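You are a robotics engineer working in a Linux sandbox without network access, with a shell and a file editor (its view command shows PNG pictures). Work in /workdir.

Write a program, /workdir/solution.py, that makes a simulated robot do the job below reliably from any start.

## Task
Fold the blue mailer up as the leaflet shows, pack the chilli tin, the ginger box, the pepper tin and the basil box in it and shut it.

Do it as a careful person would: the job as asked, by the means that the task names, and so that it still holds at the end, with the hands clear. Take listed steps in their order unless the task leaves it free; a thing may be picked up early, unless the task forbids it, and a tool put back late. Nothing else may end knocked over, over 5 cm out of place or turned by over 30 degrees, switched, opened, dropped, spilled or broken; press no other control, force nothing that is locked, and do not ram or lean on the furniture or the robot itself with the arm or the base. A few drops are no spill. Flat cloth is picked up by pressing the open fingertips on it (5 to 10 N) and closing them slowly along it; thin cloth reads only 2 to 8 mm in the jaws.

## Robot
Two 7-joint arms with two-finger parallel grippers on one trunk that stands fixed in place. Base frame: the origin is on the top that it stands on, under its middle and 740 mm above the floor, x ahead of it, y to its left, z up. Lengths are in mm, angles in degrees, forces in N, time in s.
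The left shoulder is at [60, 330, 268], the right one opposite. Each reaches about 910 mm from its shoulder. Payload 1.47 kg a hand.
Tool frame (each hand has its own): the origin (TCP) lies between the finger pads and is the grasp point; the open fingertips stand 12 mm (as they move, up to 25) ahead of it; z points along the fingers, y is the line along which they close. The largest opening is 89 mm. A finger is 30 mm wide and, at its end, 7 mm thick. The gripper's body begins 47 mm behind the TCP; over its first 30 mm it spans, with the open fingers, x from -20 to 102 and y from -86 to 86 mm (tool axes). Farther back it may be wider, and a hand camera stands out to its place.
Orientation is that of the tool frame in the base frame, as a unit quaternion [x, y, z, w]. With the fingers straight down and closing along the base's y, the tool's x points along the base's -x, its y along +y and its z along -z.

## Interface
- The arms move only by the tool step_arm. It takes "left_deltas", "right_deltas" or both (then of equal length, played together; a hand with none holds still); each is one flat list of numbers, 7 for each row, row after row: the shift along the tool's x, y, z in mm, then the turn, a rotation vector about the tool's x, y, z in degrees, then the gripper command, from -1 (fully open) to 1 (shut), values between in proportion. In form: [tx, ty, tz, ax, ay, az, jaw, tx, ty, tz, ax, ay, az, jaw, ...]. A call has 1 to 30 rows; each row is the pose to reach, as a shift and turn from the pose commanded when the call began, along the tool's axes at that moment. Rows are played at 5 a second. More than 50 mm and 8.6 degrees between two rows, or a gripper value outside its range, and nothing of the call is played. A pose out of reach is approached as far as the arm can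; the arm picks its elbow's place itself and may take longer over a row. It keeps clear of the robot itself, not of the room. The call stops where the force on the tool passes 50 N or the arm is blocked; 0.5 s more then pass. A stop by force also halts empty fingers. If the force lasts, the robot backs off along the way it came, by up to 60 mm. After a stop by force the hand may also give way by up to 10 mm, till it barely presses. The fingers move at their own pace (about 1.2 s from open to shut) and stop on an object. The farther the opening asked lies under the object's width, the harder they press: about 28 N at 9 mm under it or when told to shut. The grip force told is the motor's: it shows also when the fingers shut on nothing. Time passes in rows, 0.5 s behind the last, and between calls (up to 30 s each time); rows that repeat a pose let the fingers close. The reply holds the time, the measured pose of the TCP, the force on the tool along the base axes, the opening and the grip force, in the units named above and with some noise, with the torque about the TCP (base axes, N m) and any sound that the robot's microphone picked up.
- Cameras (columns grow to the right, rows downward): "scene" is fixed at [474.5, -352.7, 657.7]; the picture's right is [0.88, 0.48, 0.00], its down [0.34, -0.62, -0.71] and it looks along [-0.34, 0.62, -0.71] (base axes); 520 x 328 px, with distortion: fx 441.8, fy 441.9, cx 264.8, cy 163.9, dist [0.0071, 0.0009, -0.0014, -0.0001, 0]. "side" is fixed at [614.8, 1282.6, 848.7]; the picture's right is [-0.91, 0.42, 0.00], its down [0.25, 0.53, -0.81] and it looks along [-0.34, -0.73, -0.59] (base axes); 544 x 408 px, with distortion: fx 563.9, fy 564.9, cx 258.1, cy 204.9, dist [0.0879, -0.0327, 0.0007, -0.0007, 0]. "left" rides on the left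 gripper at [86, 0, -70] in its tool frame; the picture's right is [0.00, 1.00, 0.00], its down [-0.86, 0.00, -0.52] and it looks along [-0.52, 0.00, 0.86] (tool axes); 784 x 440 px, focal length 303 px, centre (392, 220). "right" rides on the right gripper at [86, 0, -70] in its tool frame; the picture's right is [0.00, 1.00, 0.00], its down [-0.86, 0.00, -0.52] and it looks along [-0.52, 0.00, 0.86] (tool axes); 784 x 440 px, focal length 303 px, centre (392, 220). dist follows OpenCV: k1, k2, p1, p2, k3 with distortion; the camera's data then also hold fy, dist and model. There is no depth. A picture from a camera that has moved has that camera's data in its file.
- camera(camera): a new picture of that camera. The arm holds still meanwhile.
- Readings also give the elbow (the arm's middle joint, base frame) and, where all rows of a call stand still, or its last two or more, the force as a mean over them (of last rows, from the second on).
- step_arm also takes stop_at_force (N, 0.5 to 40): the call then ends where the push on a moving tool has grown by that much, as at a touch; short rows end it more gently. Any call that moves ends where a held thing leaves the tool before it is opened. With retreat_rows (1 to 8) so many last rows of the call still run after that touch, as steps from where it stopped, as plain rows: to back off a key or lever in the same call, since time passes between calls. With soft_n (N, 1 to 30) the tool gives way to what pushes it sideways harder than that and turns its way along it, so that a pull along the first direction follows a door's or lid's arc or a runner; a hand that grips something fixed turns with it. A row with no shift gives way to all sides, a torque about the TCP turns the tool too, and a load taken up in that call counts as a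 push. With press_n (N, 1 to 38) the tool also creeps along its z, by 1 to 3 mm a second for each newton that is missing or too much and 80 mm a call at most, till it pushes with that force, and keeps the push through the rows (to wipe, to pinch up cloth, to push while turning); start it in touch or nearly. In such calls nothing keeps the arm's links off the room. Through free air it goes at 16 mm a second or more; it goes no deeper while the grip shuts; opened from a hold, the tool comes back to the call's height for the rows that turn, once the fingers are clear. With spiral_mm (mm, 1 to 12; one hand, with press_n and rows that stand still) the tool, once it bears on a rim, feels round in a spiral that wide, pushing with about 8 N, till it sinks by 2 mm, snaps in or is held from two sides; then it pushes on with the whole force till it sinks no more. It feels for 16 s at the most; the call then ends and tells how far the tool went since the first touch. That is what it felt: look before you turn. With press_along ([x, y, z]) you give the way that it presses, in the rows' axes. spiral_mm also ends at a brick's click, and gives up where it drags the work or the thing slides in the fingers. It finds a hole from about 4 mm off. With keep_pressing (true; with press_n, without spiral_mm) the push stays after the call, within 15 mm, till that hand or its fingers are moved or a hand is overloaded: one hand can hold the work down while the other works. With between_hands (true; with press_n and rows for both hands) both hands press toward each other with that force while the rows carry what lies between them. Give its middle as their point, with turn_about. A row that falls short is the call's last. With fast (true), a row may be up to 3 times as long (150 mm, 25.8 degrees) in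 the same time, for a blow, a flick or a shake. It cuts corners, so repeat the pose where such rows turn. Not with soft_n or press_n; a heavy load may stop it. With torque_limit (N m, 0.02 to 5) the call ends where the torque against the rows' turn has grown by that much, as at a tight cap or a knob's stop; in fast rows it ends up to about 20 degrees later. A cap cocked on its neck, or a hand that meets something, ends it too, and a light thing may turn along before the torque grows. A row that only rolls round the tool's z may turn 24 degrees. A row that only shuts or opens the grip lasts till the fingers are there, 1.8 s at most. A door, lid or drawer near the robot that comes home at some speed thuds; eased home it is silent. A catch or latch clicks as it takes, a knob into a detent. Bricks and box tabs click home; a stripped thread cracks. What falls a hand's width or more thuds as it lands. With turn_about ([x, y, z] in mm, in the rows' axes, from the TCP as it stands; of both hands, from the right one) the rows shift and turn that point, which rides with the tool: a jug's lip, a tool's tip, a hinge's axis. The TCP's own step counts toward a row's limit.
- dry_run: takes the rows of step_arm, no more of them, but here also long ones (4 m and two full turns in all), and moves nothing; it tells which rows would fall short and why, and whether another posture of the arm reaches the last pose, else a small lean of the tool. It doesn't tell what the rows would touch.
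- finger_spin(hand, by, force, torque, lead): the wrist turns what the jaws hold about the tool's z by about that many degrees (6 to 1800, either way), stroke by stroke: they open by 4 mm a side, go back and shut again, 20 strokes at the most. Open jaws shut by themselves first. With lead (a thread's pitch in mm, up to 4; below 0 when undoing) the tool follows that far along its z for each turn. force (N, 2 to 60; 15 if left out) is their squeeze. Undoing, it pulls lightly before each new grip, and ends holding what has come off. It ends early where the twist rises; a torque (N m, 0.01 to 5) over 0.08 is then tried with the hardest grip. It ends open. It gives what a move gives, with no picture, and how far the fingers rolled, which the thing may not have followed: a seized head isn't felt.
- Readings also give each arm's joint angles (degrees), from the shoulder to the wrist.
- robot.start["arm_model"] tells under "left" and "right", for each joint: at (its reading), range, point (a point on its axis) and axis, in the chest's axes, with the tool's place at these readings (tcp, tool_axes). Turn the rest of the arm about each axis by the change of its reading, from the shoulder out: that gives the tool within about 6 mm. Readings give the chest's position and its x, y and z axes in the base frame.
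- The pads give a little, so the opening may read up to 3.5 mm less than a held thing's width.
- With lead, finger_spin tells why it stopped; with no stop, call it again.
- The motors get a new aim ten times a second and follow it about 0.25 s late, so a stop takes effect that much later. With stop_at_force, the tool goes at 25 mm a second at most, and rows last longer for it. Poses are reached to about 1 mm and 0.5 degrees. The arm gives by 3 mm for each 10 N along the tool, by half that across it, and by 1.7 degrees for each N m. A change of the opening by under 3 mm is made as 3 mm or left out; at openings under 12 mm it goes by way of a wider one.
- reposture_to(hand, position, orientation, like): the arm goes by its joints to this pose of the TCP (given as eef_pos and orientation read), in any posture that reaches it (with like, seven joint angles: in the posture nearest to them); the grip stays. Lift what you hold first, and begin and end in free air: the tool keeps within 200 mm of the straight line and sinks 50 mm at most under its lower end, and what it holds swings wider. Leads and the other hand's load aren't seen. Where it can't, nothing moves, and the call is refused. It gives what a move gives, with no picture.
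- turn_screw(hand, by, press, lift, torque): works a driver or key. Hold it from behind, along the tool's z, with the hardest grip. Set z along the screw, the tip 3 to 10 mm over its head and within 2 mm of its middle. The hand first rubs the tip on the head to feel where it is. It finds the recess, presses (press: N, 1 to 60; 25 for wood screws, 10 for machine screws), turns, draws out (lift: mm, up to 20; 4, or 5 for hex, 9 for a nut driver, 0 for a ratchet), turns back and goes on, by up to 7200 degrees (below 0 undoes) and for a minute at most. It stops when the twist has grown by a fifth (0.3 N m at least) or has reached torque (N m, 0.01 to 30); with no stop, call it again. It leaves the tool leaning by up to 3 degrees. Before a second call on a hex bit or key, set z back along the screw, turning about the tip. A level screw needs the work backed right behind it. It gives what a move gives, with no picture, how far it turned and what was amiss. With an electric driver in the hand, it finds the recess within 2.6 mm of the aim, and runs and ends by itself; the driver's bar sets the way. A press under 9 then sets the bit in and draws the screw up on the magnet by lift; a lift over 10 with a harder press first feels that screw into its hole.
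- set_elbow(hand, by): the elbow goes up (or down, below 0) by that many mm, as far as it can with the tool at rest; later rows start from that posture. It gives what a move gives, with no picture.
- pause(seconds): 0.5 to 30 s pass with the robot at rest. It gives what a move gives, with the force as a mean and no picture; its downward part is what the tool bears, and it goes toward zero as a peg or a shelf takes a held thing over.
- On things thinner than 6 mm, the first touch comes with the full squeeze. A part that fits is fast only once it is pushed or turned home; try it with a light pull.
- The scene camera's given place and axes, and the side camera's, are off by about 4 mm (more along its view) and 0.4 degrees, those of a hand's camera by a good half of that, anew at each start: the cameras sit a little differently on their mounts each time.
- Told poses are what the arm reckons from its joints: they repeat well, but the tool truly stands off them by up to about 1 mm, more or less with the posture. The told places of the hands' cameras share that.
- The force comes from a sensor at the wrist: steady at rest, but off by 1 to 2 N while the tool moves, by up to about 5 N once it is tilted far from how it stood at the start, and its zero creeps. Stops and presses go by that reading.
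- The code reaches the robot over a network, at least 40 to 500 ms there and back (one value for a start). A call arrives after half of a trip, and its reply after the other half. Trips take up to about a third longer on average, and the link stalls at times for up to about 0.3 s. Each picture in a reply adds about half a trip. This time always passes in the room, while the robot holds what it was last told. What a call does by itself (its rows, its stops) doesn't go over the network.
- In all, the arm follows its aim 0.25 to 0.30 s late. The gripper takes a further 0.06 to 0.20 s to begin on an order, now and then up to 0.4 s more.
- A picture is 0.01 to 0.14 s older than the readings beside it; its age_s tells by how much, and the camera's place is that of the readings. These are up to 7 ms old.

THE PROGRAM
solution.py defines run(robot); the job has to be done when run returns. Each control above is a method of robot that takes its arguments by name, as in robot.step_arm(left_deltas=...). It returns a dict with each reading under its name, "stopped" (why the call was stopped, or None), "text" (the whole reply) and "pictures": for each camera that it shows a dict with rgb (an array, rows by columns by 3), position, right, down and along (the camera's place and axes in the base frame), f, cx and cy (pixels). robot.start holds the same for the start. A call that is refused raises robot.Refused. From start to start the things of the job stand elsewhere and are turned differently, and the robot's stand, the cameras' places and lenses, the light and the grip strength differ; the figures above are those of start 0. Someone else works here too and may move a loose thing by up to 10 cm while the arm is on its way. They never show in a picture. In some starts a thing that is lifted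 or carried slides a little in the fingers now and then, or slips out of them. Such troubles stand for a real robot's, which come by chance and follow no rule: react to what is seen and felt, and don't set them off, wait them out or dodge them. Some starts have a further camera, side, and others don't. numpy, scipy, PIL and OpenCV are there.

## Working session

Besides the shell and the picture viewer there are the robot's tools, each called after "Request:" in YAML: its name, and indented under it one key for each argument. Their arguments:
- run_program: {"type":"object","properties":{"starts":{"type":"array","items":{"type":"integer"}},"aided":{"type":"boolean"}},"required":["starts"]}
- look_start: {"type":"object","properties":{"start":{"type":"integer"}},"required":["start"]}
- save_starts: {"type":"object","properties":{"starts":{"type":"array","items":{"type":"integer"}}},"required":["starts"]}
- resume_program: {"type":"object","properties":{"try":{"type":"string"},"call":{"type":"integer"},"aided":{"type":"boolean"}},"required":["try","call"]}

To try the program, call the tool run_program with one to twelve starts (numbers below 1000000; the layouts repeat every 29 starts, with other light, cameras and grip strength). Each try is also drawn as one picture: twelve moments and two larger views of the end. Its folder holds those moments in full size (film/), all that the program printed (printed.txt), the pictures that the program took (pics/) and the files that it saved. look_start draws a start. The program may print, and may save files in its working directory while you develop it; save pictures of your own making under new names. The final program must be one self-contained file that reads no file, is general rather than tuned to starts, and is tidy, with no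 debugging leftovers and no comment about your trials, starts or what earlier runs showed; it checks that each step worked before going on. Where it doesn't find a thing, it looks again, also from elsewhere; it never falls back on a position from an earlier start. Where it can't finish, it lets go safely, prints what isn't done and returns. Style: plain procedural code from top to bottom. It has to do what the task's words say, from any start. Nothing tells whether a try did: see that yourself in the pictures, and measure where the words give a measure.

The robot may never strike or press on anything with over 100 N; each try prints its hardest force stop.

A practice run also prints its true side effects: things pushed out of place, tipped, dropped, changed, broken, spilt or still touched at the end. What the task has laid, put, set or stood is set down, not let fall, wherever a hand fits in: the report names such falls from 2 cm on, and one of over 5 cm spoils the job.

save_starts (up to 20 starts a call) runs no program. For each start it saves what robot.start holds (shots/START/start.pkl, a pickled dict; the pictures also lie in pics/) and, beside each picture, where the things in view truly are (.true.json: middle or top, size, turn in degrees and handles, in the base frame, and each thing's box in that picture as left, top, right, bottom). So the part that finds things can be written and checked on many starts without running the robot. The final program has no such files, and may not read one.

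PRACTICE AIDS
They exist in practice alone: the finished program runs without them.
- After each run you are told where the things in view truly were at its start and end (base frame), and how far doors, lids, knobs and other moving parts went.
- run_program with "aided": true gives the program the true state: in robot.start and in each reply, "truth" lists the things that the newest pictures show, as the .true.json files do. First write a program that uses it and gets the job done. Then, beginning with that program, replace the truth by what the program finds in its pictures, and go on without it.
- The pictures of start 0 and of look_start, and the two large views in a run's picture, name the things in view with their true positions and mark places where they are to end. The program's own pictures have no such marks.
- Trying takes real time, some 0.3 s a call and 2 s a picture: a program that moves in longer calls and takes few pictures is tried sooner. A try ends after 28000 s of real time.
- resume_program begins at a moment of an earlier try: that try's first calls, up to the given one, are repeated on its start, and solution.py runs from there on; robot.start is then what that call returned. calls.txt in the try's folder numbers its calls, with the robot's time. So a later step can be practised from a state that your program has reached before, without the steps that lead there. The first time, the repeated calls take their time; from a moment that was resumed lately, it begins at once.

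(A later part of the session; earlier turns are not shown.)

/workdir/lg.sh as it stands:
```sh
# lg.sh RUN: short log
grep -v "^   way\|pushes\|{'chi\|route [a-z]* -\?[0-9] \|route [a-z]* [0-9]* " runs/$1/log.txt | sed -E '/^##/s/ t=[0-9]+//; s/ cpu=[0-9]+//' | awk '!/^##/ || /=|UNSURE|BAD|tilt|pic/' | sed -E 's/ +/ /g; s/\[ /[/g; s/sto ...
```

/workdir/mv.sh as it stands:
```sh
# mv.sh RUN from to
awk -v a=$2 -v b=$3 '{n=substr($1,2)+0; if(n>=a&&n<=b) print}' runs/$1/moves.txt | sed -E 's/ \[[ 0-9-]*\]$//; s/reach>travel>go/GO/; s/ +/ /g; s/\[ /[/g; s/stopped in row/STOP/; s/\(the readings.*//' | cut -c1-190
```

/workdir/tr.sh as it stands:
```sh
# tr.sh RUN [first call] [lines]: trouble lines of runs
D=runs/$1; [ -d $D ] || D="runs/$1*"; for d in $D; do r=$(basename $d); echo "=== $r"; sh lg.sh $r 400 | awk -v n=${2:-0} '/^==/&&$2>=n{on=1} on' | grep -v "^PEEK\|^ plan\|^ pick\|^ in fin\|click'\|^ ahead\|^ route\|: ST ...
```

```bash
cd /workdir; cat dev/core.py
```

```text
"""Fold the blue mailer, pack the four spices in it and shut it."""
import heapq

import cv2
import numpy as np
from scipy.ndimage import distance_transform_edt
from scipy.spatial.transform import Rotation

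HANDS = ('left', 'right')
OTHER = {'left': 'right', 'right': 'left'}
UP = np.array([0.0, 0.0, 1.0])
OPEN = 88.8
S = {}


class Failed(Exception):
    """A step that could not be done."""


def require(condition, trouble):
    if not condition:
        raise Failed(trouble)


# ---------------------------------------------------------------- geometry

def unit(v):
    v = np.asarray(v, float)
    return v / np.maximum(np.linalg.norm(v, axis=-1, keepdims=True), 1e-9)


def sin(degrees):
    return np.sin(np.radians(degrees))


def cos(degrees):
    return np.cos(np.radians(degrees))


def heading(v):
    return np.degrees(np.arctan2(v[..., 1], v[..., 0]))


def wrap(degrees):
    return (degrees + 180) % 360 - 180


def turn(axis, degrees):
    return cv2.Rodrigues(unit(axis) * np.radians(degrees))[0]


def steps(first, last, most):
    return np.linspace(first, last, int(np.ceil(abs(last - first) / most)) + 1)


def to_world(place, points):
    """Points in the mailer's frame, given its place (x, y, yaw), in the base frame."""
    return np.asarray(points, float) @ turn(UP, place[2]).T + [place[0], place[1], 0]


def to_mailer(place, points):
    return (np.asarray(points, float) - [place[0], place[1], 0]) @ turn(UP, place[2])


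def points_at(places, points):
    """Points of the mailer's frame in the base frame, for each of many places."""
    c, s = cos(places[:, 2:3]), sin(places[:, 2:3])
    return np.dstack([places[:, :1] + c * points[:, 0] - s * points[:, 1], places[:, 1:2] + s * points[:, 0] + c * points[:, 1],
                      0 * c + points[:, 2]])


def placed(place, pose):
    return to_world(place, pose[0]), turn(UP, place[2]) @ pose[1], pose[2]


def tip_length(jaw):
    """How far the fingertips stand ahead of the TCP."""
    return np.interp(jaw, [0, 10, 20, 35, 50, 65, 78, OPEN], [25.0, 25.8, 26.2, 25.3, 23.8, 21.1, 16.9, 13.1])


def fingers(tip, camera, jaw=0.0, lean=(0, 0)):
    """The pose (TCP, axes, opening) with the fingertips at tip, pointing down.

    camera is the heading of the hand's camera; lean tilts the wrist by that many degrees along x and y.
    """
    axes = turn([-lean[1], lean[0], 0], np.hypot(*lean)) @ turn(UP, camera) @ np.diag([1.0, -1.0, -1.0])
    return np.asarray(tip, float) - tip_length(jaw) * axes[:, 2], axes, jaw


def touching(point, toward, camera, lean=(0, 0)):
    """The pose whose shut fingers reach point with the side that faces toward."""
    tcp, axes, jaw = fingers(point, camera, 0.0, lean)
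    return tcp - axes @ (np.round(toward @ axes) * [15, 7, 0]), axes, jaw


def shifted(pose, by, jaw=None):
    return pose[0] + by, pose[1], pose[2] if jaw is None else jaw


def distance(pose, other):
    """How far two poses are apart, a degree counting as about three quarters of a millimetre."""
    return np.linalg.norm(pose[0] - other[0]) + 30 * np.linalg.norm(pose[1] - other[1])


def at_height(pose, z):
    return shifted(pose, UP * (z - pose[0][2]))


# ---------------------------------------------------------------- the blank
# The mailer's frame: origin in the middle of its floor, u to its right, v toward the lid.
# Each panel: its parent, a point of its crease, the way it extends, and its outline when flat.

PANELS = {
    'floor': (None, (0, 61.5), (0, -1), [(-103.2, -61.5), (103.2, -61.5), (103.2, 61.5), (-103.2, 61.5)]),
    'front': ('floor', (0, -61.5), (0, -1), [(-100, -61.5), (-100, -124), (-10.5, -124), (-7.4, -116.6), (0, -113.5),
                                             (7.4, -116.6), (10.5, -124), (100, -124), (100, -61.5)]),
    'back': ('floor', (0, 61.5), (0, 1), [(100, 61.5), (100, 124.4), (-100, 124.4), (-100, 61.5)]),
    'lid': ('back', (0, 124.4), (0, 1), [(92, 124.4), (92, 244), (-92, 244), (-92, 124.4)]),
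    'flap': ('lid', (0, 244), (0, 1), [(87, 244), (87, 282), (81, 295), (68, 300.5), (-68, 300.5), (-81, 295),
                                       (-87, 282), (-87, 244)]),
}
SIDES = {1: 'right', -1: 'left'}
EAR = [(100, 65), (153, 65), (156.5, 68), (156.5, 106.5), (132, 120), (100, 122)]
WING = [(92, 128), (100, 128), (110, 134), (124, 147), (136, 163), (145.5, 177), (145.5, 218), (92, 237)]
for _s, _side in SIDES.items():
    for _name, _parent, _outline in (
            ('front ear', 'front', [(u, -v) for u, v in EAR[::-1]]),
            ('back ear', 'back', EAR),
            ('wing', 'lid', WING),
            ('outer', 'floor', [(103.2, -62.5), (166.4, -62.5), (166.4, 62.5), (103.2, 62.5)]),
            ('top', _side + ' outer', [(166.4, -59), (173.1, -59), (173.1, 59), (166.4, 59)]),
            ('inner', _side + ' top', [(173.1, -58.5), (234, -55.5), (234, 55.5), (173.1, 58.5)])):
        PANELS[_side + ' ' + _name] = (_parent, (_s * _outline[0][0], 0), (_s, 0), [(_s * u, v) for u, v in _outline][::_s])


def grid_on(outline):
    """Points some 25 mm apart that cover a flat panel."""
    low, high = np.min(outline, 0), np.max(outline, 0)
    return np.array([(u, v, 1.5) for u in steps(low[0], high[0], 25) for v in steps(low[1], high[1], 25)
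                     if cv2.pointPolygonTest(np.float32(outline), (u, v), True) > -8])


GRIDS = {name: grid_on(panel[3]) for name, panel in PANELS.items()}


def panel_frames(angles):
    """For each panel the turn and shift that carry its flat points to their folded places."""
    frames = {None: (np.eye(3), np.zeros(3))}
    for name, (parent, crease, way, _) in PANELS.items():
        fold = turn([way[1], -way[0], 0], angles.get(name, 0.0))
        pivot = np.array([crease[0], crease[1], 1.5])
        axes, shift = frames[parent]
        frames[name] = axes @ fold, shift + axes @ (pivot - fold @ pivot)
    return frames


def on_panel(angles, name, u, v, z=1.5):
    axes, shift = panel_frames(angles)[name]
    return axes @ [u, v, z] + shift


# ---------------------------------------------------------------- the arms

UPPER_ARM, FOREARM, FOREARM_KINK, WRIST_BEHIND, WRIST_ASIDE = 297.7, 351.2, 12.75, 246.7, 76.0
# Balls (x, y, z, radius) that cover the hand, in its tool frame, and the stand's pole, in the base frame.
HAND_BALLS = np.array([[0, 7, 8, 17], [0, -7, 8, 17], [0, 30, -42, 23], [0, -30, -42, 23], [2, 21, -72, 34],
                       [2, -21, -72, 34], [0, 15, -115, 39], [0, -15, -115, 39], [-38, 0, -100, 26], [94, 0, -80, 25],
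                       [60, 0, -108, 18], [0, 0, -165, 50], [0, 0, -215, 48], [0, 0, -255, 50]], float)
JAW_SHARE = np.r_[0.5, -0.5, 0.4, -0.4, np.zeros(10)]
POLE_BALLS = np.array([[0, 0, 20, 55], [35, 0, 90, 45], [-30, 0, 100, 55], [-90, 0, 90, 45], [-40, 0, 190, 40],
                       [-55, 0, 260, 40], [-70, 0, 330, 40], [-85, 0, 400, 40], [-100, 0, 470, 40], [-115, 0, 540, 40]], float)


def posture(hand, tcp, axes):
    """Elbow, wrist, joint angles and spare reach for tool poses (arrays), with the elbow straight up."""
    shoulder, z = S['shoulder'][hand], axes[..., 2]
    aside = unit((shoulder - tcp + WRIST_BEHIND * z) * [1, 1, 0])
    for _ in range(8):
        wrist = tcp - WRIST_BEHIND * z + WRIST_ASIDE * aside
        line = wrist - shoulder
        span, out = np.linalg.norm(line, axis=-1), unit(line * [1, 1, 0])
        d = np.clip(span, 60, UPPER_ARM + FOREARM - 0.1)
        slope = np.degrees(np.arcsin(line[..., 2] / span))
        rise = slope + np.degrees(np.arccos((d * d + UPPER_ARM ** 2 - FOREARM ** 2) / (2 * d * UPPER_ARM)))
        dip = slope - np.degrees(np.arccos((d * d + FOREARM ** 2 - UPPER_ARM ** 2) / (2 * d * FOREARM))) - FOREARM_KINK
        forearm = out * cos(dip)[..., None] + UP * sin(dip)[..., None]
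        toward = forearm + 0.5 * out
        aside = unit(0.4 * aside + unit(z * np.sum(toward * z, -1, keepdims=True) - toward))
    elbow = shoulder + UPPER_ARM * (out * cos(rise)[..., None] + UP * sin(rise)[..., None])
    plane, pitch_axis = np.cross(UP, out), np.cross(z, aside)
    twist = np.degrees(np.arctan2(np.sum(np.cross(plane, pitch_axis) * forearm, -1), np.sum(plane * pitch_axis, -1)))
    roll = np.degrees(np.arctan2(np.sum(aside * axes[..., 1], -1), -np.sum(aside * axes[..., 0], -1)))
    pitch = np.degrees(np.arctan2(-np.sum(forearm * aside, -1), np.sum(forearm * z, -1)))
    way = -1 if hand == 'left' else 1
    joints = np.stack([way * heading(out), 79.85 - rise, 0 * rise, 10.15 + rise - dip, way * twist,
                       pitch, way * roll], -1)
    return elbow, wrist, joints, UPPER_ARM + FOREARM - span


def gap(balls, others):
    """The least distance between two sets of balls."""
    a, b = balls[..., :, None, :], others[..., None, :, :]
    return (np.sqrt(sum((a[..., k] - b[..., k]) ** 2 for k in range(3))) - a[..., 3] - b[..., 3]).min((-1, -2))


def stacked(poses):
    return tuple(np.array([pose[k] for pose in poses], float) for k in range(3))


def arm_room(hand, tcp, axes, jaw):
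    """For poses (arrays) in the base frame: balls that cover hand and arm, the room (mm) left to the arm, and its roll."""
    elbow, wrist, joints, reach = posture(hand, tcp, axes)
    local = HAND_BALLS[:, :3] + np.multiply.outer(jaw, JAW_SHARE)[..., None] * [0, 1, 0]
    bulge = 50 * unit(np.cross(UP, wrist - elbow))
    links = [wrist + (elbow - wrist) * part for part in (0, 0.22, 0.45, 0.7)] + [elbow + bulge, elbow - bulge, (elbow + S['shoulder'][hand]) / 2]
    centres = np.concatenate([local @ axes.swapaxes(-1, -2) + tcp[..., None, :], np.stack(links, -2)], -2)
    balls = np.float32(np.concatenate([centres, 0 * centres[..., :1] + np.r_[HAND_BALLS[:, 3], [68] * 4, [72] * 3][:, None]], -1))
    j1, j2, _, j4, j5, j6, j7 = np.moveaxis(joints, -1, 0)
    room = np.min([reach - 15, 160 - abs(j1), 3 * (j2 + 38), 3 * (174 - j4), 135 - abs(j5), 2 * (j6 + 8), 2 * (150 - j6), 175 - abs(j7),
                   gap(balls[..., :-5, :], S['stand'][hand]), (mapped('clear', balls) - balls[..., 3])[..., :-1].min(-1),
                   over_table(tcp)], 0)
    return balls, room, j7


# ---------------------------------------------------------------- moving

def begin(robot):
    S.clear()
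    S.update(robot=robot, reply=robot.start, aim={}, hold=dict.fromkeys(HANDS), angles=dict.fromkeys(PANELS, 0.0), shoulder={},
             spices={}, lifted=set(), waiting=None, clicks=0, ample=AMPLE, clear=np.full((1, 1, 1), 999.0), table=np.full((1, 1, 1), 999.0),
             mounts={name: np.zeros(6) for name in robot.start['pictures']}, casts=dict.fromkeys(robot.start['pictures'], 0.0))
    for hand in HANDS:
        S['shoulder'][hand] = np.add(robot.start['chest position'], robot.start['arm_model'][hand]['point'][0])
        S['aim'][hand] = measured(hand)
    S['first radius'] = {hand: polar(hand, S['aim'][hand])[0] for hand in HANDS}
    S['body'] = np.vstack([POLE_BALLS, [[x, y, z, 68] for x, y, _ in S['shoulder'].values() for z in (20, 80, 140, 210, 280)]])
    S['stand'] = {OTHER[hand]: np.vstack([S['body'], [[x, y, z, 105] for z in (210, 280)],
                                          [[x, y - np.sign(y) * 60, z, 75] for z in (280, 350, 420)]])
                  for hand, (x, y, _) in S['shoulder'].items()}


def measured(hand):
    reply = S['reply']
    return (np.array(reply[hand + '_eef_pos'], float), Rotation.from_quat(reply[hand + '_orientation']).as_matrix(),
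            reply[hand + '_opening'])


def force(hand):
    return np.array(S['reply'][hand + '_contact_force'], float)


def resync(hand):
    """In free air, take the measured pose for the commanded one where the two have come apart."""
    (tcp, axes, jaw), (true_tcp, true_axes, _) = S['aim'][hand], measured(hand)
    if np.linalg.norm(true_tcp - tcp) > 1.4:
        tcp = true_tcp
    if np.degrees(Rotation.from_matrix(axes.T @ true_axes).magnitude()) > 0.7:
        axes = true_axes
    S['aim'][hand] = tcp, axes, jaw


def between(a, b, mm, degrees):
    """Poses from a (left out) to b in even steps."""
    spin = Rotation.from_matrix(a[1].T @ b[1]).as_rotvec()
    count = max(1, int(np.ceil(max(np.linalg.norm(b[0] - a[0]) / mm, np.degrees(np.linalg.norm(spin)) / degrees))))
    return [(a[0] + (b[0] - a[0]) * k / count, a[1] @ cv2.Rodrigues(spin * k / count)[0], b[2]) for k in range(1, count + 1)]


def move(hand, poses, mm=45, degrees=8, patience=8, **options):
    """Move a hand through poses of the base frame. Returns why it was stopped, or None."""
    path = []
    for pose in poses:
        path += between(path[-1] if path else S['aim'][hand], pose, mm, degrees)
    while path:
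        played, path = [S['aim'][hand]] + path[:30], path[30:]
        tcp, axes, _ = played[0]
        rows = [np.r_[axes.T @ (p - tcp), np.degrees(Rotation.from_matrix(axes.T @ r).as_rotvec()), np.clip(1 - 2 * jaw / OPEN, -1, 1)]
                for p, r, jaw in played[1:]]
        S['reply'] = S['robot'].step_arm(**{hand + '_deltas': np.ravel(rows).tolist()}, **options)
        stopped, S['aim'][hand] = S['reply']['stopped'], played[-1]
        S['clicks'] += S['reply']['text'].count('click')
        if stopped:
            line = [(row, pose) for row in range(1, len(played)) for pose in between(played[row - 1], played[row], 0.3, 0.5)]
            row, nearest = min(line, key=lambda entry: distance(entry[1], measured(hand)))
            S['aim'][hand] = nearest if "row's line" in stopped else measured(hand)[:2] + nearest[2:]
            if 'held thing' in stopped and patience > 0 and not S['hold'][hand]:
                return move(hand, played[row:] + path, mm, degrees, patience - 1, **options)
            if 'blocked' in stopped and patience > 0 and np.linalg.norm(force(hand)) < 8:
                return move(hand, played[row:] + path, mm / 2, degrees / 2, patience - 4, **options)
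            return stopped
    return None


def polar(hand, pose):
    """A pose as radius, bearing and height about the shoulder, lean, and roll from straight outward."""
    line, axes = pose[0] - S['shoulder'][hand], pose[1]
    lean = unit(np.cross(-UP, axes[:, 2])) * np.arccos(np.clip(-axes[2, 2], -1, 1))
    roll = wrap(heading(cv2.Rodrigues(-lean)[0] @ axes[:, 0]) - heading(line))
    return np.array([np.hypot(line[0], line[1]), heading(line), line[2], lean[0], lean[1], roll])


def from_polar(hand, q, jaw):
    axes = cv2.Rodrigues(np.array([q[3], q[4], 0.0]))[0] @ turn(UP, q[1] + q[5]) @ np.diag([1.0, -1.0, -1.0])
    return S['shoulder'][hand] + turn(UP, q[1]) @ [q[0], 0, q[2]], axes, jaw


def arc(hand, start, end, mm):
    """Poses round the shoulder from start to end, which keep the wrist within its roll range."""
    a, b = polar(hand, start), polar(hand, end)
    change = abs(b - a)
    length = np.linalg.norm([change[0], np.radians(change[1]) * max(a[0], b[0]), change[2]])
    count = int(max(length / mm, (abs(b[1] + b[5] - a[1] - a[5]) + np.degrees(change[3] + change[4])) / 18)) + 1
    return [from_polar(hand, a + (b - a) * k / count, end[2]) for k in range(1, count + 1)]
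```

```bash
cd /workdir; cat dev/strokes.py; cat dev/plan.py
```

```text
# ---------------------------------------------------------------- strokes and holds, in the mailer's frame

def floor_holds(us, vs, cameras=(0, 90, 180, 270)):
    return [fingers([u, v, 3], camera) for u in us for v in vs for camera in cameras]


def leaning_holds(spots, lean=15):
    """Shut fingers that press on the card with a corner. Each spot is u, v and the heading toward which the hand leans."""
    return [fingers([u - 15 * cos(way), v - 15 * sin(way), 3 + 15 * sin(lean)], way + half, 0.0, (lean * cos(way), lean * sin(way)))
            for u, v, way in spots for half in (0, 180)]


def front_grips(us=(-72, -40, 40, 72)):
    return [fingers([u, -61.5, 30], camera) for u in us for camera in (0, 180)]


def spread(grip, jaw):
    """A grip on the front wall, opened outward: the inner finger stays near the wall's foot."""
    return shifted(grip, [0, min(0, 8 - jaw / 2), tip_length(jaw) - tip_length(0)], jaw)


def raising(crease, way, length, camera, angles, below=18, leans=0):
    """Poses in which the fingers' narrow side carries the free edge of a panel round its crease; the hand may lean outward."""
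    way, poses = np.array([way[0], way[1], 0.0]), []
    for angle, radius, lean in np.broadcast(angles, length, leans):
        along, out, finger = (way * cos(a) + UP * sin(a) for a in (angle, angle - 90, max(angle, 90 - lean)))
        point = np.array([crease[0], crease[1], 1.5]) + 1.5 * out + radius * along - below * finger
        poses.append(touching([point[0], point[1], max(point[2], 1)], -way, camera, lean * way[:2]))
    return poses


def front_lift(last=146):
    angles = np.r_[0, steps(18, last, 6)]
    strokes = [raising((u, -61.5), (0, -1), np.interp(angles, [0, 18, 66, 120], [62.5, 58.5, 62.5, 69]), camera, angles,
                       leans=np.interp(angles, [30, 130], [0, 26])) for u in (-28, 28) for camera in (90, 270)]
    holds = floor_holds((-45, 0, 45), (44,), (0, 180)) + floor_holds((-45, 0, 45), (40,), (90,))
    return [strokes], holds, ['front', 'left front ear', 'right front ear']


def back_crease(grips):
    strokes = [[shifted(grip, [0, 123 * (1 - cos(a)), 123 * sin(a)], 0.0) for a in steps(0, 75, 6.25)] for grip in grips]
    holds = leaning_holds([(s * u, 108, 90 - s * way) for s in SIDES for u, way in ((30, 0), (70, 45), (80, 75))])
    return [strokes], floor_holds((-70, 0, 70), (103,), (0, 90, 180)) + holds[::2], list(PANELS)


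def back_fold(last=147):
    strokes = [raising((u, 61.5), (0, 1), 239, camera, steps(22, last, 6), 30) for u in (-50, 0, 50) for camera in (90, 270)]
    return [strokes], floor_holds((214,), (0,), (0,)) + floor_holds((-214,), (0,), (180,)), ['flap', 'left wing', 'right wing']


def ear_strokes(s, end, last=156):
    """end is -1 for the front ear and 1 for the back one, where the hand leans out from under the lid."""
    strokes = []
    for camera in [90 - 90 * s] + ([270 + 45 * s, 270] if end < 0 else []):
        stroke, axes = [], turn(UP, camera)
        for angle in steps(0, last, 8):
            along, out = np.array([s * cos(angle), -end * sin(angle), 0]), np.array([s * sin(angle), end * cos(angle), 0])
            lean = (s * np.interp(angle, [65, 115], [30, 0]), -np.interp(angle, [20, 90, 146], [0, 10, 18])) if end > 0 else (0, 0)
            corner = axes @ ([15, 12, 0] * np.tanh((4 * out + along * (angle < 20)) @ axes))
            stroke.append(fingers([s * 100, end * 62.5 + 1, 22] + 41 * along + 1.5 * out + corner, camera, 0.0, lean))
        lead = [[s * 35, 32, 0], [0, 25, 0]] if end > 0 else [[0, -14, 0]]
        strokes.append([shifted(stroke[0], by) for by in lead] + stroke)
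    return strokes


def strip_strokes(s):
    """The shut fingers raise the side strip and lay its end over."""
    strokes = []
    for camera in (0, 180):
        stroke = []
        for angle in np.r_[0, steps(6, 96, 5)]:
            stroke += raising((s * 103.2, -10), (s, 0), np.interp(angle, [0, 6, 30, 70], [130.8, 127, 120, 122]), camera, [angle],
                              np.interp(angle, [25, 70], [11, 22]))
        strokes.append(stroke + [fingers([s * (115 - 44 * sin(a)), -10, 70 + 38 * cos(a)], camera) for a in steps(24, 84, 12)])
    return strokes


def straddling(s, inner, outer, z, rock=0):
    """Fingers on either side of a side wall. The hand leans forward, so that its palm can reach the wall's rim."""
    return fingers([s * (inner + outer) / 2, 14, z], 270, outer - inner, (s * rock, -29))


def roll_strokes(s):
    """The inner finger strokes the raised strip down over the ears, the outer one keeps the outer wall upright."""
    tips = [(188, 242, 90), (150, 204, 94), (110, 164, 100), (90, 144, 98), (78, 128, 91), (73, 122, 82), (71, 118, 72), (68, 112, 63),
            (66, 107, 54), (69, 106, 44), (72, 106, 34), (74, 106, 21), (80, 106, 21), (86, 106, 21), (92, 106, 21), (99, 99, 21)]
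    return [[straddling(s, *tip) for tip in tips]]


def catch_stroke(s, outer):
    """The fingers gather up a side wall that has sprung back half rolled."""
    stroke = [straddling(s, 57 + 55 * cos(angle), 109 + 55 * cos(angle), 16 + 55 * sin(angle), 28) for angle in np.linspace(outer - 14, 84, 5)]
    return [shifted(stroke[0], 70 * UP)] + stroke + [straddling(s, 66, 114, 70, 12)]


def brace_strokes(s, back=76):
    """The rear fingertip draws a back ear down, and so the back wall up, till the front fingertip is on the front ear."""
    angles = np.maximum((70, 70, 70, 71, 75, 80, 85, 88), back - 7)
    points = [[s * 102, 45 + radius * cos(angle + 40), 0.9 + radius * sin(angle + 40)] for angle, radius in zip(angles, [80, 71, 68] + [66.5] * 5)]
    return [[fingers(point, camera, 20, (0, -2)) for point in points] for camera in (0, 180)]


def flap_grips(us=(-64, 64)):
    return [fingers([u, 64, 193], camera) for u in us for camera in (0, 180)]


def wing_strokes(s, last=146):
    strokes = []
    for camera in (270 + 40 * s, 270 + 85 * s):
        stroke, axes = [], turn(UP, camera)
        for angle in steps(0, last, 8):
            along, out = np.array([s * cos(angle), -sin(angle), 0]), np.array([s * sin(angle), cos(angle), 0])
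            lean = s * np.interp(angle, [60, 120], [16, 4]), -np.interp(angle, [20, 90, 140], [0, 10, 18])
            corner = axes @ ([15, 10, 0] * np.tanh((4 * out + along * (angle < 20)) @ axes))
            stroke.append(fingers([s * 92, 63, 132] + 41 * along + 1.5 * out + corner, camera, 0.0, lean))
        strokes.append([shifted(stroke[0], by) for by in ([s * 20, 25, 0], [0, 18, 0])] + stroke)
    return strokes


def tipped(grip, angle):
    """A grip on the upright flap, tipped forward about its crease."""
    fold, crease = turn([1, 0, 0], angle), np.array([0, 64, 184.5])
    return crease + fold @ (grip[0] - crease), fold @ grip[1], grip[2]


def flap_strokes(angles, last=126):
    """The ends of the shut fingers lead the flap's edge down round its crease."""
    points = [on_panel(dict(angles, flap=angle), 'flap', 0, 300.5 - 15 * (angle > 90), 0) - [0, 15 * (angle > 90), 0]
              for angle in steps(angles['flap'], last, 6)]
    return [[fingers(point + [u, 0, 0], camera) for point in points] for u in (-15, 15) for camera in (90, 270)]


def rim_holds():
    """Shut fingertips on top of a side wall, clear of the lid."""
    return [fingers([s * 113, -22, 62], 90 - 90 * s, 0.0, (s * 14, 0)) for s in SIDES]


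def astride(u, camera, lid, flap, lean=0, slack=0):
    """Open fingers astride the flap's crease: the front fingertip on the flap, the rear one on the lid."""
    angles, across = dict(back=89, lid=lid, flap=flap), np.array([0, cos(lean), sin(lean)])
    front, normal = on_panel(angles, 'flap', u, 286, 0), panel_frames(angles)['lid'][0][:, 2]
    jaw = (on_panel(angles, 'lid', u, 200, 0) - front) @ normal / (across @ normal) + slack
    return fingers(front + across * jaw / 2, camera, jaw, (0, -lean))


def shut_strokes(angles, flap=115):
    """Astride the crease, the fingers fold the flap under and lead it in behind the front wall."""
    first = angles['back'] + angles['lid'] - 89
    states = [(first, angle, 0, 14) for angle in steps(angles['flap'] - 10, flap, 8)]
    states += [(lid, flap, max(0, lid - 46), np.interp(lid, [first, 10], [14, 0])) for lid in steps(first, 67, 4)]
    strokes = []
    for camera in (0, 180):
        stroke = [astride(0, camera, *state) for state in states]
        strokes.append(stroke + [fingers([0, -62 + stroke[-1][2] / 2, 70], camera, stroke[-1][2])])
    return strokes


SLOTS = {'chilli tin': (25, 31, 0), 'ginger box': (-36.5, 31, 5), 'pepper tin': (25, -25, 0), 'basil box': (-36.5, -25, 5)}


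def spice_grip(length):
    """The grip across a spice's length, in a frame under its middle; the hand leans away from the lid."""
    return fingers([0, -6, 11], 270, length, (0, -9))


def side_grips():
    """Grips across a spice's width, which leave the hand free to lean along it."""
    return [fingers([-lean / 5, 0, 7 + 15 * sin(lean)], camera, SPICE_WIDTH, (lean, 0)) for lean in (0, 12, 24) for camera in (0, 180)]


def slot(u, v, tilt, length):
    """That grip at a place on the mailer's floor, tilted about the spice's right end to clear the left wall."""
    tcp, axes, jaw = spice_grip(length)
    tip, end = turn([0, 1, 0], tilt), np.array([length / 2, 0, 0])
    return tip @ (tcp - end) + end + [u, v, 3], tip @ axes, jaw


def nudge(v, us=(-30, -20, -12, -5, 2, 7, 9.5, 9.5, 2)):
    """The shut fingers push a tin along to the right wall."""
    return [fingers([u, v, 18], 270, 0.0, (0, -9)) for u in us]


def ear_fold(s):
    return [ear_strokes(s, 1), ear_strokes(s, -1)], front_grips((-72 * s, -40 * s)), []


def strip_lift(s):
    return [strip_strokes(s)], front_grips((-72 * s, -40 * s)), [SIDES[s] + ' inner']


def first_wall(s):
    return [[[grip] for grip in front_grips((72 * s, 40 * s))], roll_strokes(s)], [stroke[-1] for stroke in brace_strokes(-s)], []


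def second_wall(s):
    return [roll_strokes(s)], front_grips((-72 * s, -40 * s)), []


def packing():
    return [[[slot(*SLOTS[name], SPICES[name][0]) for name in SPICES]]], [], []


def wing_fold(s):
    return [wing_strokes(s)], flap_grips((-64 * s,)), []


def closing():
    return [[[tipped(grip, angle) for angle in steps(0, 50, 6)] for grip in flap_grips((-64, 0, 64))],
            flap_strokes(dict(back=89, flap=24)), shut_strokes(dict(back=89, lid=0, flap=69))], rim_holds(), []


# ---------------------------------------------------------------- where to work
# A task is (jobs, holds, rising): each job is a list of strokes that would do it, holds are the poses in which the other hand
# could hold the mailer meanwhile, and rising names the panels that need free air over them.

SPACING = np.array([20.0, 20.0, 10.0])
AMPLE, REGRIP, PUSH = 12, 14, 25
BLANK_MIDDLE, BLANK_SPREAD = np.array([0.0, 57.0, 0.0]), 160
FLOOR_CORNERS = np.array([[u, v, 0.0] for u in (-100, 100) for v in (-60, 60)])


def poses_at(places, poses):
    tcp, axes, jaw = stacked(poses)
    return points_at(places, tcp), Rotation.from_rotvec(np.radians(places[:, 2:]) * UP).as_matrix()[:, None] @ axes, jaw


def from_feet(points):
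    """How far points lie from the stand's pole and the arms' bases. Flat card slides under these."""
    return np.min([np.hypot(points[..., 0] - foot[0], points[..., 1] - foot[1]) for foot in (POLE_BALLS[0], *S['shoulder'].values())], 0) - 70


def task_ways(places, task, worker):
    """For each place: the room that the best way of doing a task leaves, and the numbers of its hold and its strokes."""
    (jobs, holds, rising), count = task, len(places)
    samples = [stroke[k] for job in jobs for stroke in job for k in np.linspace(0, len(stroke) - 1, 6).round().astype(int)]
    balls, room, roll = arm_room(worker, *poses_at(places, samples))
    room = room.reshape(count, -1, 6).min(2) - 200 * (abs(np.diff(roll.reshape(count, -1, 6))).max(2) > 180)
    panels = points_at(places, mailer_points(S['angles'], ['floor'] + rising))
    rooms = [room[:, :, None], mapped('table', points_at(places, FLOOR_CORNERS)).min(1)[:, None, None] + 12,
             np.minimum(3 * from_feet(panels), mapped('clear', panels)).min(1)[:, None, None] + 12]
    if holds:
        poses = poses_at(places, holds)
        held, held_room, _ = arm_room(OTHER[worker], *poses)
        held_room = np.minimum(held_room, over_table(poses[0]) - 20)
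        held[..., len(HAND_BALLS), 3] += 15  # The arms give each other's wrists a wide berth.
        apart, hopeful = np.zeros(room.shape + (len(holds),)), np.minimum(room.max(1), held_room.max(1)) > -20
        apart[hopeful] = gap(balls[hopeful, :, None], held[hopeful, None]).reshape(-1, room.shape[1], 6, len(holds)).min(2)
        rooms += [apart, held_room[:, None]]
    cost = sum(np.exp(-np.clip(part, -300, 300) / 8) for part in rooms)
    costs = np.split(cost, np.cumsum([len(job) for job in jobs])[:-1], 1)
    change = [0.2 * (distance(aimed(OTHER[worker]), pose) > 16) for pose in holds] or 0
    hold = (np.mean([part.min(1) for part in costs], 0) + change).argmin(1)
    costs = [part[np.arange(count), :, hold] for part in costs]
    return -8 * np.log(np.max([part.min(1) for part in costs], 0)), hold, np.array([part.argmin(1) for part in costs]).T


def best_way(place, task, workers):
    """The best way of doing a task at a place: its room, its worker, its hold and the numbers of its strokes."""
    ways = {worker: [part[0] for part in task_ways(place[None], task, worker)] for worker in workers}
    worker = max(workers, key=lambda hand: ways[hand][0] + 30 * bool(S['hold'][OTHER[hand]] and ways[hand][0] > S['ample']))
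    return ways[worker][0], worker, task[1][ways[worker][1]] if task[1] else None, ways[worker][2]


def shortfall(places, task, workers):
    """For each place, what the lack of room for a task counts, in steps of the mailer's way."""
    room = np.max([task_ways(places, task, worker)[0] for worker in workers], 0)
    return np.interp(room, [-300, -12, 0, S['ample'], S['ample'] + 10], [3000, 500, 150, 12, 0])


def crowding(places):
    """For each place: what the mailer's nearness to other things counts, and how many of its points meet one or tip it off the table."""
    frames = world_frames((0, 0, 0), S['angles'])
    outline = carried(frames, EDGE_PANEL, EDGE_POINT)[EDGE_CUT][::4]
    points = points_at(places, outline)
    feet = from_feet(points)
    clear = np.minimum(mapped('clear', points), np.where(outline[:, 2] > 8, feet, 999))
    depth = mapped('table', points_at(places, np.array([outline.mean(0), [0, 0, 0]]))).min(1)
    toll = np.maximum(25 - clear.min(1), 0) / 10 + np.maximum(-feet.min(1), 0) / 100
    return toll, np.sum(clear < 0, 1) + np.maximum(50 - depth, 0)


def pushes():
    """For each way of pushing the flat blank by its edge: the grips for it, and the places, in the blank's frame, that it goes through.

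    The fingers push with their narrow side, since their rounded backs would ride up on the card.
    """
    contacts = [((u, -123.5), 90) for u in (-116, -80, -40, 40, 80, 116)] + [((u, 300.5), 270) for u in (-50, 0, 50)]
    for s in SIDES:
        contacts += [((s * u, v), 90 + 90 * s) for u, v in ((156.5, -88), (234, -35), (234, 35), (156.5, 84), (145.5, 197), (87, 266))]
        contacts += [((s * 212, end * 56.6), 180 + 90 * end) for end in SIDES] + [((s * 127, 224.6), 270 - 19.5 * s)]
    for (u, v), way in contacts:
        inward = turn(UP, way)[:, 0]
        rate = np.cross([u, v, 0] - BLANK_MIDDLE, inward)[2] / BLANK_SPREAD
        path, spot = [], BLANK_MIDDLE
        for yaw in np.degrees(5 * rate / BLANK_SPREAD / np.hypot(1, rate)) * np.arange(23):
            path.append(spot - turn(UP, yaw) @ BLANK_MIDDLE + yaw * UP)
            spot = spot + turn(UP, yaw) @ inward * 5 / np.hypot(1, rate)
        for end in (8, 15, 23):
            yield [touching([u, v, 1], inward, camera) for camera in (way, way + 180)], np.array(path[:end])


def plan_pushes(task):
    """The fewest pushes, each a hand, a grip and some places, that bring the flat blank to a place with room for a task."""
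    places, plans, seen, best = S['place'][None], [[]], set(), (np.inf, [])
    for depth in range(12):
        tolls, clashes = crowding(places)
        totals = PUSH * depth + 4 * tolls + np.hstack([shortfall(places[k:k + 32], task, HANDS) for k in range(0, len(places), 32)])
        if totals.min() < best[0]:
            best = totals.min(), plans[totals.argmin()]
        longer = []
        for grips, path in pushes() if best[0] > PUSH * (depth + 1.5) else ():
            paths = points_at(places, path) + places[:, None] * UP
            cells = [tuple(cell) for cell in np.round(paths[:, -1] / SPACING) % [999, 999, 36]]
            ks = np.flatnonzero([cell not in seen for cell in cells])
            if len(ks):
                rooms = np.min([np.hstack([arm_room(hand, *poses_at(paths[ks, end], grips))[1] for hand in HANDS]) for end in (0, -1)], 0)
                free = np.maximum(crowding(paths[ks, -1])[1], crowding(paths[ks, len(path) // 2])[1]) <= clashes[ks]
                for k, room in zip(ks[free], rooms[free]):
                    if room.max() > 4 + 4 * bool(depth) and cells[k] not in seen:
                        seen.add(cells[k])
                        longer.append(plans[k] + [(HANDS[room.argmax() // 2], grips[room.argmax() % 2], paths[k])])
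        print('   pushes', depth, len(places), round(totals.min()), places[totals.argmin()], round(time.process_time()))  # DEV
        if not longer:
            break
        places, plans = np.array([plan[-1][2][-1] for plan in longer]), longer
    return best[1]


def cheapest_ways(cells, tolls, able, held):
    """For each cell that can be reached from (0, 0, 0), cheapest first: the cost, the cell before it and the grips (bits) for the last leg."""
    number = {cell: k for k, cell in enumerate(map(tuple, cells.tolist()))}
    moves = [(*step.tolist(), np.linalg.norm(step * [1, 1, 1.2])) for step in np.argwhere(np.ones((3, 3, 3))) - 1 if step.any()]
    cells, heap, found = list(number), [(0, number[0, 0, 0], None, held)], {}
    while heap:
        cost, k, before, grips = heapq.heappop(heap)
        if k not in found:
            found[k], (x, y, yaw) = (cost, before, grips), cells[k]
            for dx, dy, dyaw, length in moves:
                n = number.get((x + dx, y + dy, (yaw + dyaw) % 36))
                usable = n is not None and n not in found and able[k] & able[n]
                if usable:
                    heapq.heappush(heap, (cost + length * (1 + tolls[n]) + REGRIP * (not usable & grips), n, k, usable & grips or usable))
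    return found


def plan_carry(tasks, workers):
    """The first leg, a hand, a grip on the front wall and some places, of the mailer's way to a better place for some tasks."""
    cells, grips = np.argwhere(np.ones((61, 91, 36))) - [30, 45, 0], front_grips()
    places = S['place'] + cells * SPACING
    cells = cells[(abs(places[:, 0] - 380) < 320) & (abs(places[:, 1]) < 520) & (mapped('table', places * [1, 1, 0]) > 10) | ~cells.any(1)]
    tolls, clashes = np.hstack([crowding(S['place'] + part * SPACING) for part in np.array_split(cells, 40)])
    free = clashes <= np.maximum(clashes[~cells.any(1)], 2)
    cells, tolls = cells[free], (tolls + 3 * clashes)[free]
    places, holders = S['place'] + cells * SPACING, [(hand, grip) for hand in HANDS for grip in grips]
    rooms = np.vstack([np.hstack([arm_room(hand, *poses_at(places[k:k + 64], grips))[1] for hand in HANDS]) for k in range(0, len(places), 64)])
    held = sum(1 << k for k, (hand, grip) in enumerate(holders) if holding(hand, 'front', grip))
    able = [sum(1 << int(k) for k in np.flatnonzero(row > 10 * cell.any())) for row, cell in zip(rooms, cells)]
    found = cheapest_ways(cells, tolls, able, held)
    order, best = list(found), (np.inf, None)
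    for first in range(0, len(order), 16):
        ks = np.array(order[first:first + 16])
        totals = [found[k][0] + 3 * (k != order[0]) for k in ks] + 4 * tolls[ks]
        for n, task in enumerate(tasks):
            ks, totals = ks[totals < best[0]], totals[totals < best[0]]
            if len(ks):
                totals += np.minimum(shortfall(places[ks], task, HANDS if n else workers), 2 * REGRIP if n else np.inf)
        best = min([best, *zip(totals, ks)])
    way = [best[1]]
    while way[0] != order[0]:
        way.insert(0, found[way[0]][1])
    print('   way', len(cells), len(order), round(best[0]), round(found[best[1]][0]), len(way), places[way[-1]], round(time.process_time()))  # DEV
    if len(way) == 1:
        return []
    end = 1
    while end + 1 < len(way) and found[way[end]][2] & found[way[end + 1]][2]:
        end += 1
    _, worker, hold, choice = best_way(places[way[-1]], tasks[0], workers)
    next_grips = {worker: tasks[0][0][0][choice[0]][0], OTHER[worker]: hold or grips[0]}
    k = max((k for k in range(len(holders)) if found[way[end]][2] >> k & 1),
            key=lambda k: min(rooms[way[:end + 1], k].min(), 50) * (1 + 5 * (distance(holders[k][1], next_grips[holders[k][0]]) < 1)))
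    return [(*holders[k], places[way[:end + 1]])]
```

```bash
cd /workdir; sh tr.sh 078_start219 0 30; sh mv.sh 078_start219 505 532
```

```text
=== 078_start219
== 488 t=692 pack pepper tin
 #526 t=749 l tip [-28.5 -31.2 42.2] F [1.6 1.2 7.9]  op 20.0 g28 STOP 6 (left) LIMIT at 51 N 
== 718 t=1014 shut_lid 
shut lid: the lid has not stayed shut
== 743 t=1051 shut_lid 1
## 747 see59 s0.8 700/723 BAD front=87/90 back=90/91 lid=77/75 flap=92/101 rfe=90 rbe=90 rw=89/88 ro=92/90 rt=69/92 ri=90 lfe=90 lbe=90 lw=89/89 lo=90/90 lt=84/
shut lid: the lid has not stayed shut
== 776 t=1097 shut_lid 2
## 780 see63 s0.8 700/719 BAD front=87/90 back=90/91 lid=77/75 flap=92/101 rfe=90 rbe=90 rw=89/89 ro=92/90 rt=65/91 ri=90 lfe=90 lbe=90 lw=89/89 lo=90/90 lt=84/
shut lid: the lid has not stayed shut
== 809 t=1142 shut_lid 3
## 813 see67 s0.8 705/725 BAD front=87/90 back=90/91 lid=77/75 flap=92/101 rfe=90 rbe=90 rw=89/89 ro=92/90 rt=62/91 ri=90 lfe=90 lbe=90 lw=89/89 lo=90/90 lt=84/
shut lid: the lid has not stayed shut
== 843 t=1186 shut_lid 4
## 847 see71 s0.8 708/729 BAD front=87/90 back=89/91 lid=78/75 flap=92/100 rfe=90 rbe=90 rw=89/89 ro=92/90 rt=60/91 ri=90 lfe=90 lbe=90 lw=88/89 lo=90/90 lt=84/
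shut lid: the lid has not stayed shut
FAILED shut lid
end 872 1225.5 216
 #508 t=727 l GO tip [25.6 -16.7 94. ] F [0.7 0.4 -1.1] oF [-0.2 -0.1 -0.3] op 70.0 g28 
 #510 t=728 l tip [24.9 -30.9 97.9] F [0.1 0.3 -0.5] oF [-0.1 -0.1 -0.4] op 70.0 g28 
 #511 t=732 l tip [25.1 -31.7 35.7] F [0.6 0.6 0.7] oF [-0.3 -0. -0.3] op 70.0 g28 STOP 15 (left hand): force 
 #512 t=733 l tip [25.3 -37.7 39.6] F [0.5 0.7 -0.5] oF [-0.3 -0.1 -0.2] op 70.0 g28 
 #513 t=734 l tip [25.6 -36.8 35.6] F [0.7 -0.1 0.3] oF [-0.2 -0.1 -0.3] op 70.0 g28 STOP 3 (left hand): force 
 #514 t=735 l tip [24.8 -25.2 39.1] F [0.4 0.2 -1. ] oF [-0.2 -0.1 -0.3] op 70.0 g28 
 #515 t=736 l tip [24.9 -24.9 35.8] F [0.7 0.3 -1.1] oF [-0.4 -0.2 -0.3] op 70.0 g28 STOP 3 (left hand): force 
 #516 t=737 l tip [25.5 -43. 39.5] F [0.5 0.7 -0.9] oF [-0.3 -0. -0.2] op 70.0 g28 
 #517 t=738 l tip [25.5 -43.5 35.3] F [1.1 0.4 0.4] oF [-0.4 -0. -0.3] op 70.0 g28 STOP 3 (left hand): force 
 #518 t=740 l tip [24.9 -19. 38.8] F [0.7 0.3 -0.9] oF [-0.3 -0.1 -0.3] op 70.0 g28 
 #519 t=741 l tip [24.8 -20. 35.8] F [0.5 -0.1 0.1] oF [-0.2 -0.2 -0.3] op 70.0 g28 STOP 3 (left hand): force 
 #520 t=742 l tip [25.5 -19.4 36.6] F [0.7 0.3 -0.3] oF [-0.2 -0.1 -0.3] op 73.9 
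 #521 t=743 l tip [25.3 -19.3 52.9] F [0.3 0.3 -0.7] oF [-0.3 -0.1 -0.1] op 73.9 
 #522 t=745 l tip [3.3 -29.2 39.5] F [4.8 0.4 14.5] oF [-0.3 -0.1 -0.2] op 23.5 g28 
 #523 t=746 l set_jaw tip [2.8 -29.5 39.5] F [4. 0.6 14.4] oF [-0.3 -0.1 -0.3] op 22.9 g28 
 #524 t=746 l set_jaw tip [2.6 -29.5 39.5] F [3.5 0.7 14.3] oF [-0.2 -0.2 -0.3] op 22.9 g27 
 #525 t=747 l set_jaw tip [2.5 -29.6 39.5] F [3.1 0.6 14.3] oF [-0.3 -0.2 -0.3] op 22.9 g28 
 #526 t=749 l tip [-28.5 -31.2 42.2] F [1.6 1.2 7.9] oF [-0.4 -0.1 -0.3] op 20.0 g28 STOP 6 (left hand): the force on the tool passed its limit at 51 N 
 #527 t=751 l set_jaw tip [-28.6 -31.9 46.7] F [0.6 0.2 -0.3] oF [-0.4 -0.3 -0.4] op 60.5 
 #528 t=752 l rise tip [-27.1 -31.6 145.5] F [0.3 0.2 -0.1] oF [-0.3 -0.2 -0.2] op 60.5 
 #529 t=754 l watch>go tip [-36.1 -91.8 197.5] F [0. 0. -0.3] oF [-0.4 -0.1 -0.2] op 60.5 
 #530 t=759 r watch>go>swing tip [-320.8 -79.7 195. ] F [-0.4 -0.1 -0.2] oF [0.1 0. -0.4] op 0.0 g23 
 #531 t=759 r watch>go tip [-320.9 -79.6 195. ] F [-0.3 -0.3 -0.1] oF [0. -0.1 -0.4] op 0.0 g23 
 #532 t=760 l watch>go tip [-36. -91.6 197.4] F [0.1 0.1 -0.3] oF [-0.3 -0.2 -0.1] op 60.5 
```

```bash
cd /workdir; sh mv.sh 078_start219 425 508 | cut -c1-120 | grep -v "watch\|swing"; sh lg.sh 078_start219 200 | grep -i "spice\|in fin\|pack\|tin\|box" | head -30; ls runs/078_start219/pics | wc -l; cat sv.py
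```

```text
 #425 t=612 l tip [2.2 31.2 18. ] F [0.4 0.1 -0.4] oF [-0.2 -0.1 -0.3] op 0.0 g22 
 #426 t=613 l rise tip [2.4 31.7 126. ] F [0.3 -0.2 -0.2] oF [-0.1 -0.1 -0.2] op 0.0 g22 
 #431 t=620 l pick>travel>go tip [382.8 247.5 62.6] F [0.1 0. -0.4] oF [-0.3 -0.2 -0.3] op 83.2 
 #432 t=621 l pick>set_jaw tip [382.8 247.7 64.5] F [0. 0. -0.4] oF [-0.3 -0. -0.2] op 88.9 
 #434 t=622 l pick>travel>go tip [361.5 271.6 65. ] F [0.3 0.1 -0.6] oF [-0.3 -0. -0.3] op 88.9 
 #436 t=624 l pick tip [361.1 272.4 45.1] F [0.2 -0.3 -0.5] oF [-0.2 -0.2 -0.2] op 88.9 
 #437 t=626 l pick tip [360.4 272.1 20.1] F [-0.1 -0. -0.3] oF [-0.3 -0. -0.2] op 88.9 
 #438 t=628 l pick tip [360.3 271.5 15.6] F [-0.5 0.1 1.9] oF [-0.3 -0.1 -0.3] op 73.9 g27 
 #439 t=629 l pick tip [360.1 271.3 44.7] F [0.2 -0.2 -0.8] oF [-0.2 -0.1 -0.2] op 73.9 g28 
 #440 t=630 l GO tip [360.5 271. 106.6] F [0.6 -0.1 -0.8] oF [-0.3 -0.1 -0.2] op 73.9 g28 
 #441 t=631 l GO>convey tip [354.1 182.2 106.3] F [0.2 -0.1 -1.2] oF [-0.1 -0.1 -0.3] op 73.9 g28 
 #442 t=633 l GO>convey tip [318. 98.3 107. ] F [0.1 0.2 -0.3] oF [-0.2 -0.1 -0.1] op 73.9 g28 
 #443 t=634 l GO>convey tip [253.7 27.9 107.3] F [0.4 0. -1. ] oF [-0.2 -0.1 -0.2] op 73.9 g28 
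 #445 t=637 l GO>convey tip [167.4 -18.6 106.4] F [0.5 0.5 -1.1] oF [-0.2 -0.2 -0.3] op 73.9 g28 
 #446 t=638 l GO>convey tip [67.4 -35.2 107. ] F [0.8 0.1 -0.9] oF [-0.2 -0.1 -0.3] op 73.9 g28 
 #447 t=640 l GO>convey tip [-35.6 -17.5 107.7] F [0.3 0.1 -1. ] oF [-0.4 -0.2 -0.2] op 73.9 g28 
 #449 t=642 l GO tip [-35.6 -15.8 93. ] F [0.4 0.4 -0.6] oF [-0.3 -0. -0.3] op 60.7 STOP 1 (left hand): the held thing l
 #451 t=644 l rise tip [-35.9 -16.2 148.5] F [0.2 0. -0.7] oF [-0.3 -0.2 -0.1] op 60.7 
 #459 t=658 l look_round>set_jaw tip [-37.2 -92. 194.5] F [0.6 0.4 -0.5] oF [-0.2 -0.1 -0.2] op 0.0 g23 
 #460 t=658 l look_round>rise tip [-37.2 -91.9 309.8] F [0.7 -0. -0.1] oF [-0.3 -0. -0.3] op 0.0 g23 
 #461 t=660 r look_round>set_jaw tip [-321.4 -79.7 194.3] F [-0.4 -0.2 -0.2] oF [0.5 -0.1 -0.1] op 0.0 g23 
 #462 t=661 r look_round>rise tip [-321.8 -80. 309.4] F [-0.1 -0.1 0.2] oF [0.3 0. -0.2] op 0.0 g23 
 #490 t=708 l pick>travel>go tip [383.8 160. 66.7] F [0.2 0.1 -0.4] oF [-0.1 -0.1 -0.3] op 88.9 
 #492 t=710 l pick tip [382.8 161.4 46.6] F [0.4 0. -0.5] oF [-0.2 -0.2 -0.2] op 88.9 
 #493 t=712 l pick tip [382.2 161.5 20.9] F [0.5 0.2 -0.2] oF [-0.4 -0.1 -0.3] op 88.9 
 #494 t=714 l pick tip [382. 162.4 14.8] F [0.5 0.1 0.7] oF [-0.2 -0.1 -0.2] op 70.0 g28 
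 #495 t=715 l pick tip [382.1 162.2 45.2] F [0.7 0.3 -0.7] oF [-0.2 -0.1 -0.2] op 70.0 g27 
 #496 t=716 l GO tip [382.5 162.6 105.5] F [0.5 0.3 -1. ] oF [-0.3 -0.1 -0.4] op 70.0 g27 
 #497 t=718 l GO>convey tip [294. 44.1 105.4] F [0.8 0.1 -0.9] oF [-0.3 -0.1 -0.2] op 70.0 g28 
 #499 t=721 l GO>convey tip [164.2 -19.3 105.3] F [0.8 0.2 -1.2] oF [-0.3 -0.1 -0.3] op 70.0 g28 
 #501 t=724 l GO>convey tip [24.5 -16.8 106.1] F [0.4 0.3 -0.9] oF [-0.3 -0.2 -0.4] op 70.0 g28 
 #503 t=726 l GO tip [25.6 -16.4 93.9] F [0.7 0.5 -1.1] oF [-0.3 -0.1 -0.2] op 70.0 g28 
 #508 t=727 l GO tip [25.6 -16.7 94. ] F [0.7 0.4 -1.1] oF [-0.2 -0.1 -0.3] op 70.0 g28 
== 392 t=566 pack chilli tin
## 397 pic162 chilli tin [28.3 614.4 92. 26.6] 0.72 (([-1.7, -0.6, 1. ]), 15.0, 0) in box [374. 322.4] 6
 in fingers [-1.2 0.6 -0.9] 0.5
## 427 pic168 chilli tin [291.2 272.3 85.7 25.1] 0.81 (([1.2, 0.3, -1.3]), 14.0, 0) in box [51.5 38.1] 0
== 427 t=613 pack ginger box
## 433 pic169 ginger box [85.8 596.8 89.8 27.9] 0.9 (([-2.2, 0.8, -0.2]), 15.0, 0) in box [361.6 264.5] 4
## 435 pic170 ginger box [85. 596.5 91.2 27.7] 0.83 (([-3, 0.5, 1.2]), 15.0, 0) in box [361.3 265.3] 5
pack: STOP 1 (left hand): the held thing left the tool; the commanded pose is now the measured one
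== 454 t=647 pack 1 ginger box
## 488 pic184 ginger box [330.5 179. 85.7 25.8] 0.91 (([1.5, 1, 0.7]), 14.0, 0) in box [-41. -15.5] 1
== 488 t=692 pack pepper tin
## 491 pic185 pepper tin [188.2 617.6 90.1 25.2] 0.93 (([-1.8, -0.4, -0.9]), 15.0, 0) in box [381.9 168.4] 6
 in fingers [-0.9 -2.4 -0.3] 0.92
pack: STOP 6 (left hand): the force on the tool passed its limit at 51 N 
== 533 t=761 pack 1 pepper tin
## 566 pic204 pepper tin [345.6 221.1 79.3 29.8] 0.71 (([-0.4, 3.1, -0.7]), 25.0, 19) in box [18.8 -24.1] -5
== 566 t=803 pack basil box
## 570 pic205 basil box [270.1 619. 92.2 26.7] 0.82 (([0.1, -1, 1.2]), 15.0, 0) in box [406.2 93.5] 8
 in fingers [-2.1 -0.7 -0.9] 0.7
## 602 pic211 basil box [352.2 164.4 85.1 24.5] 0.78 (([23.2, -2.6, 1.1]), 36.0, 0) in box [-34.9 -36.3] 1
688
"""sv.py RUN i: draw a recorded see"""
exec(open('dev/chk.py').read())
R=Run(sys.argv[1]); e,V,P,A=R.at(int(sys.argv[2])); p,a,sure=measure_at_rest(V,S['place'],e['expected'])
print(p,P,sure,DBG['q'],{short(n):(round(a[n]),A.get(n)) for n in PANELS if abs(a[n])>3 or abs(A.get(n,0))>3})
if len(sys.argv)>3: p,a=P,dict(a,**A)
montage([draw(v,p,a,scale=2) for v in V],2,(700,420))
```

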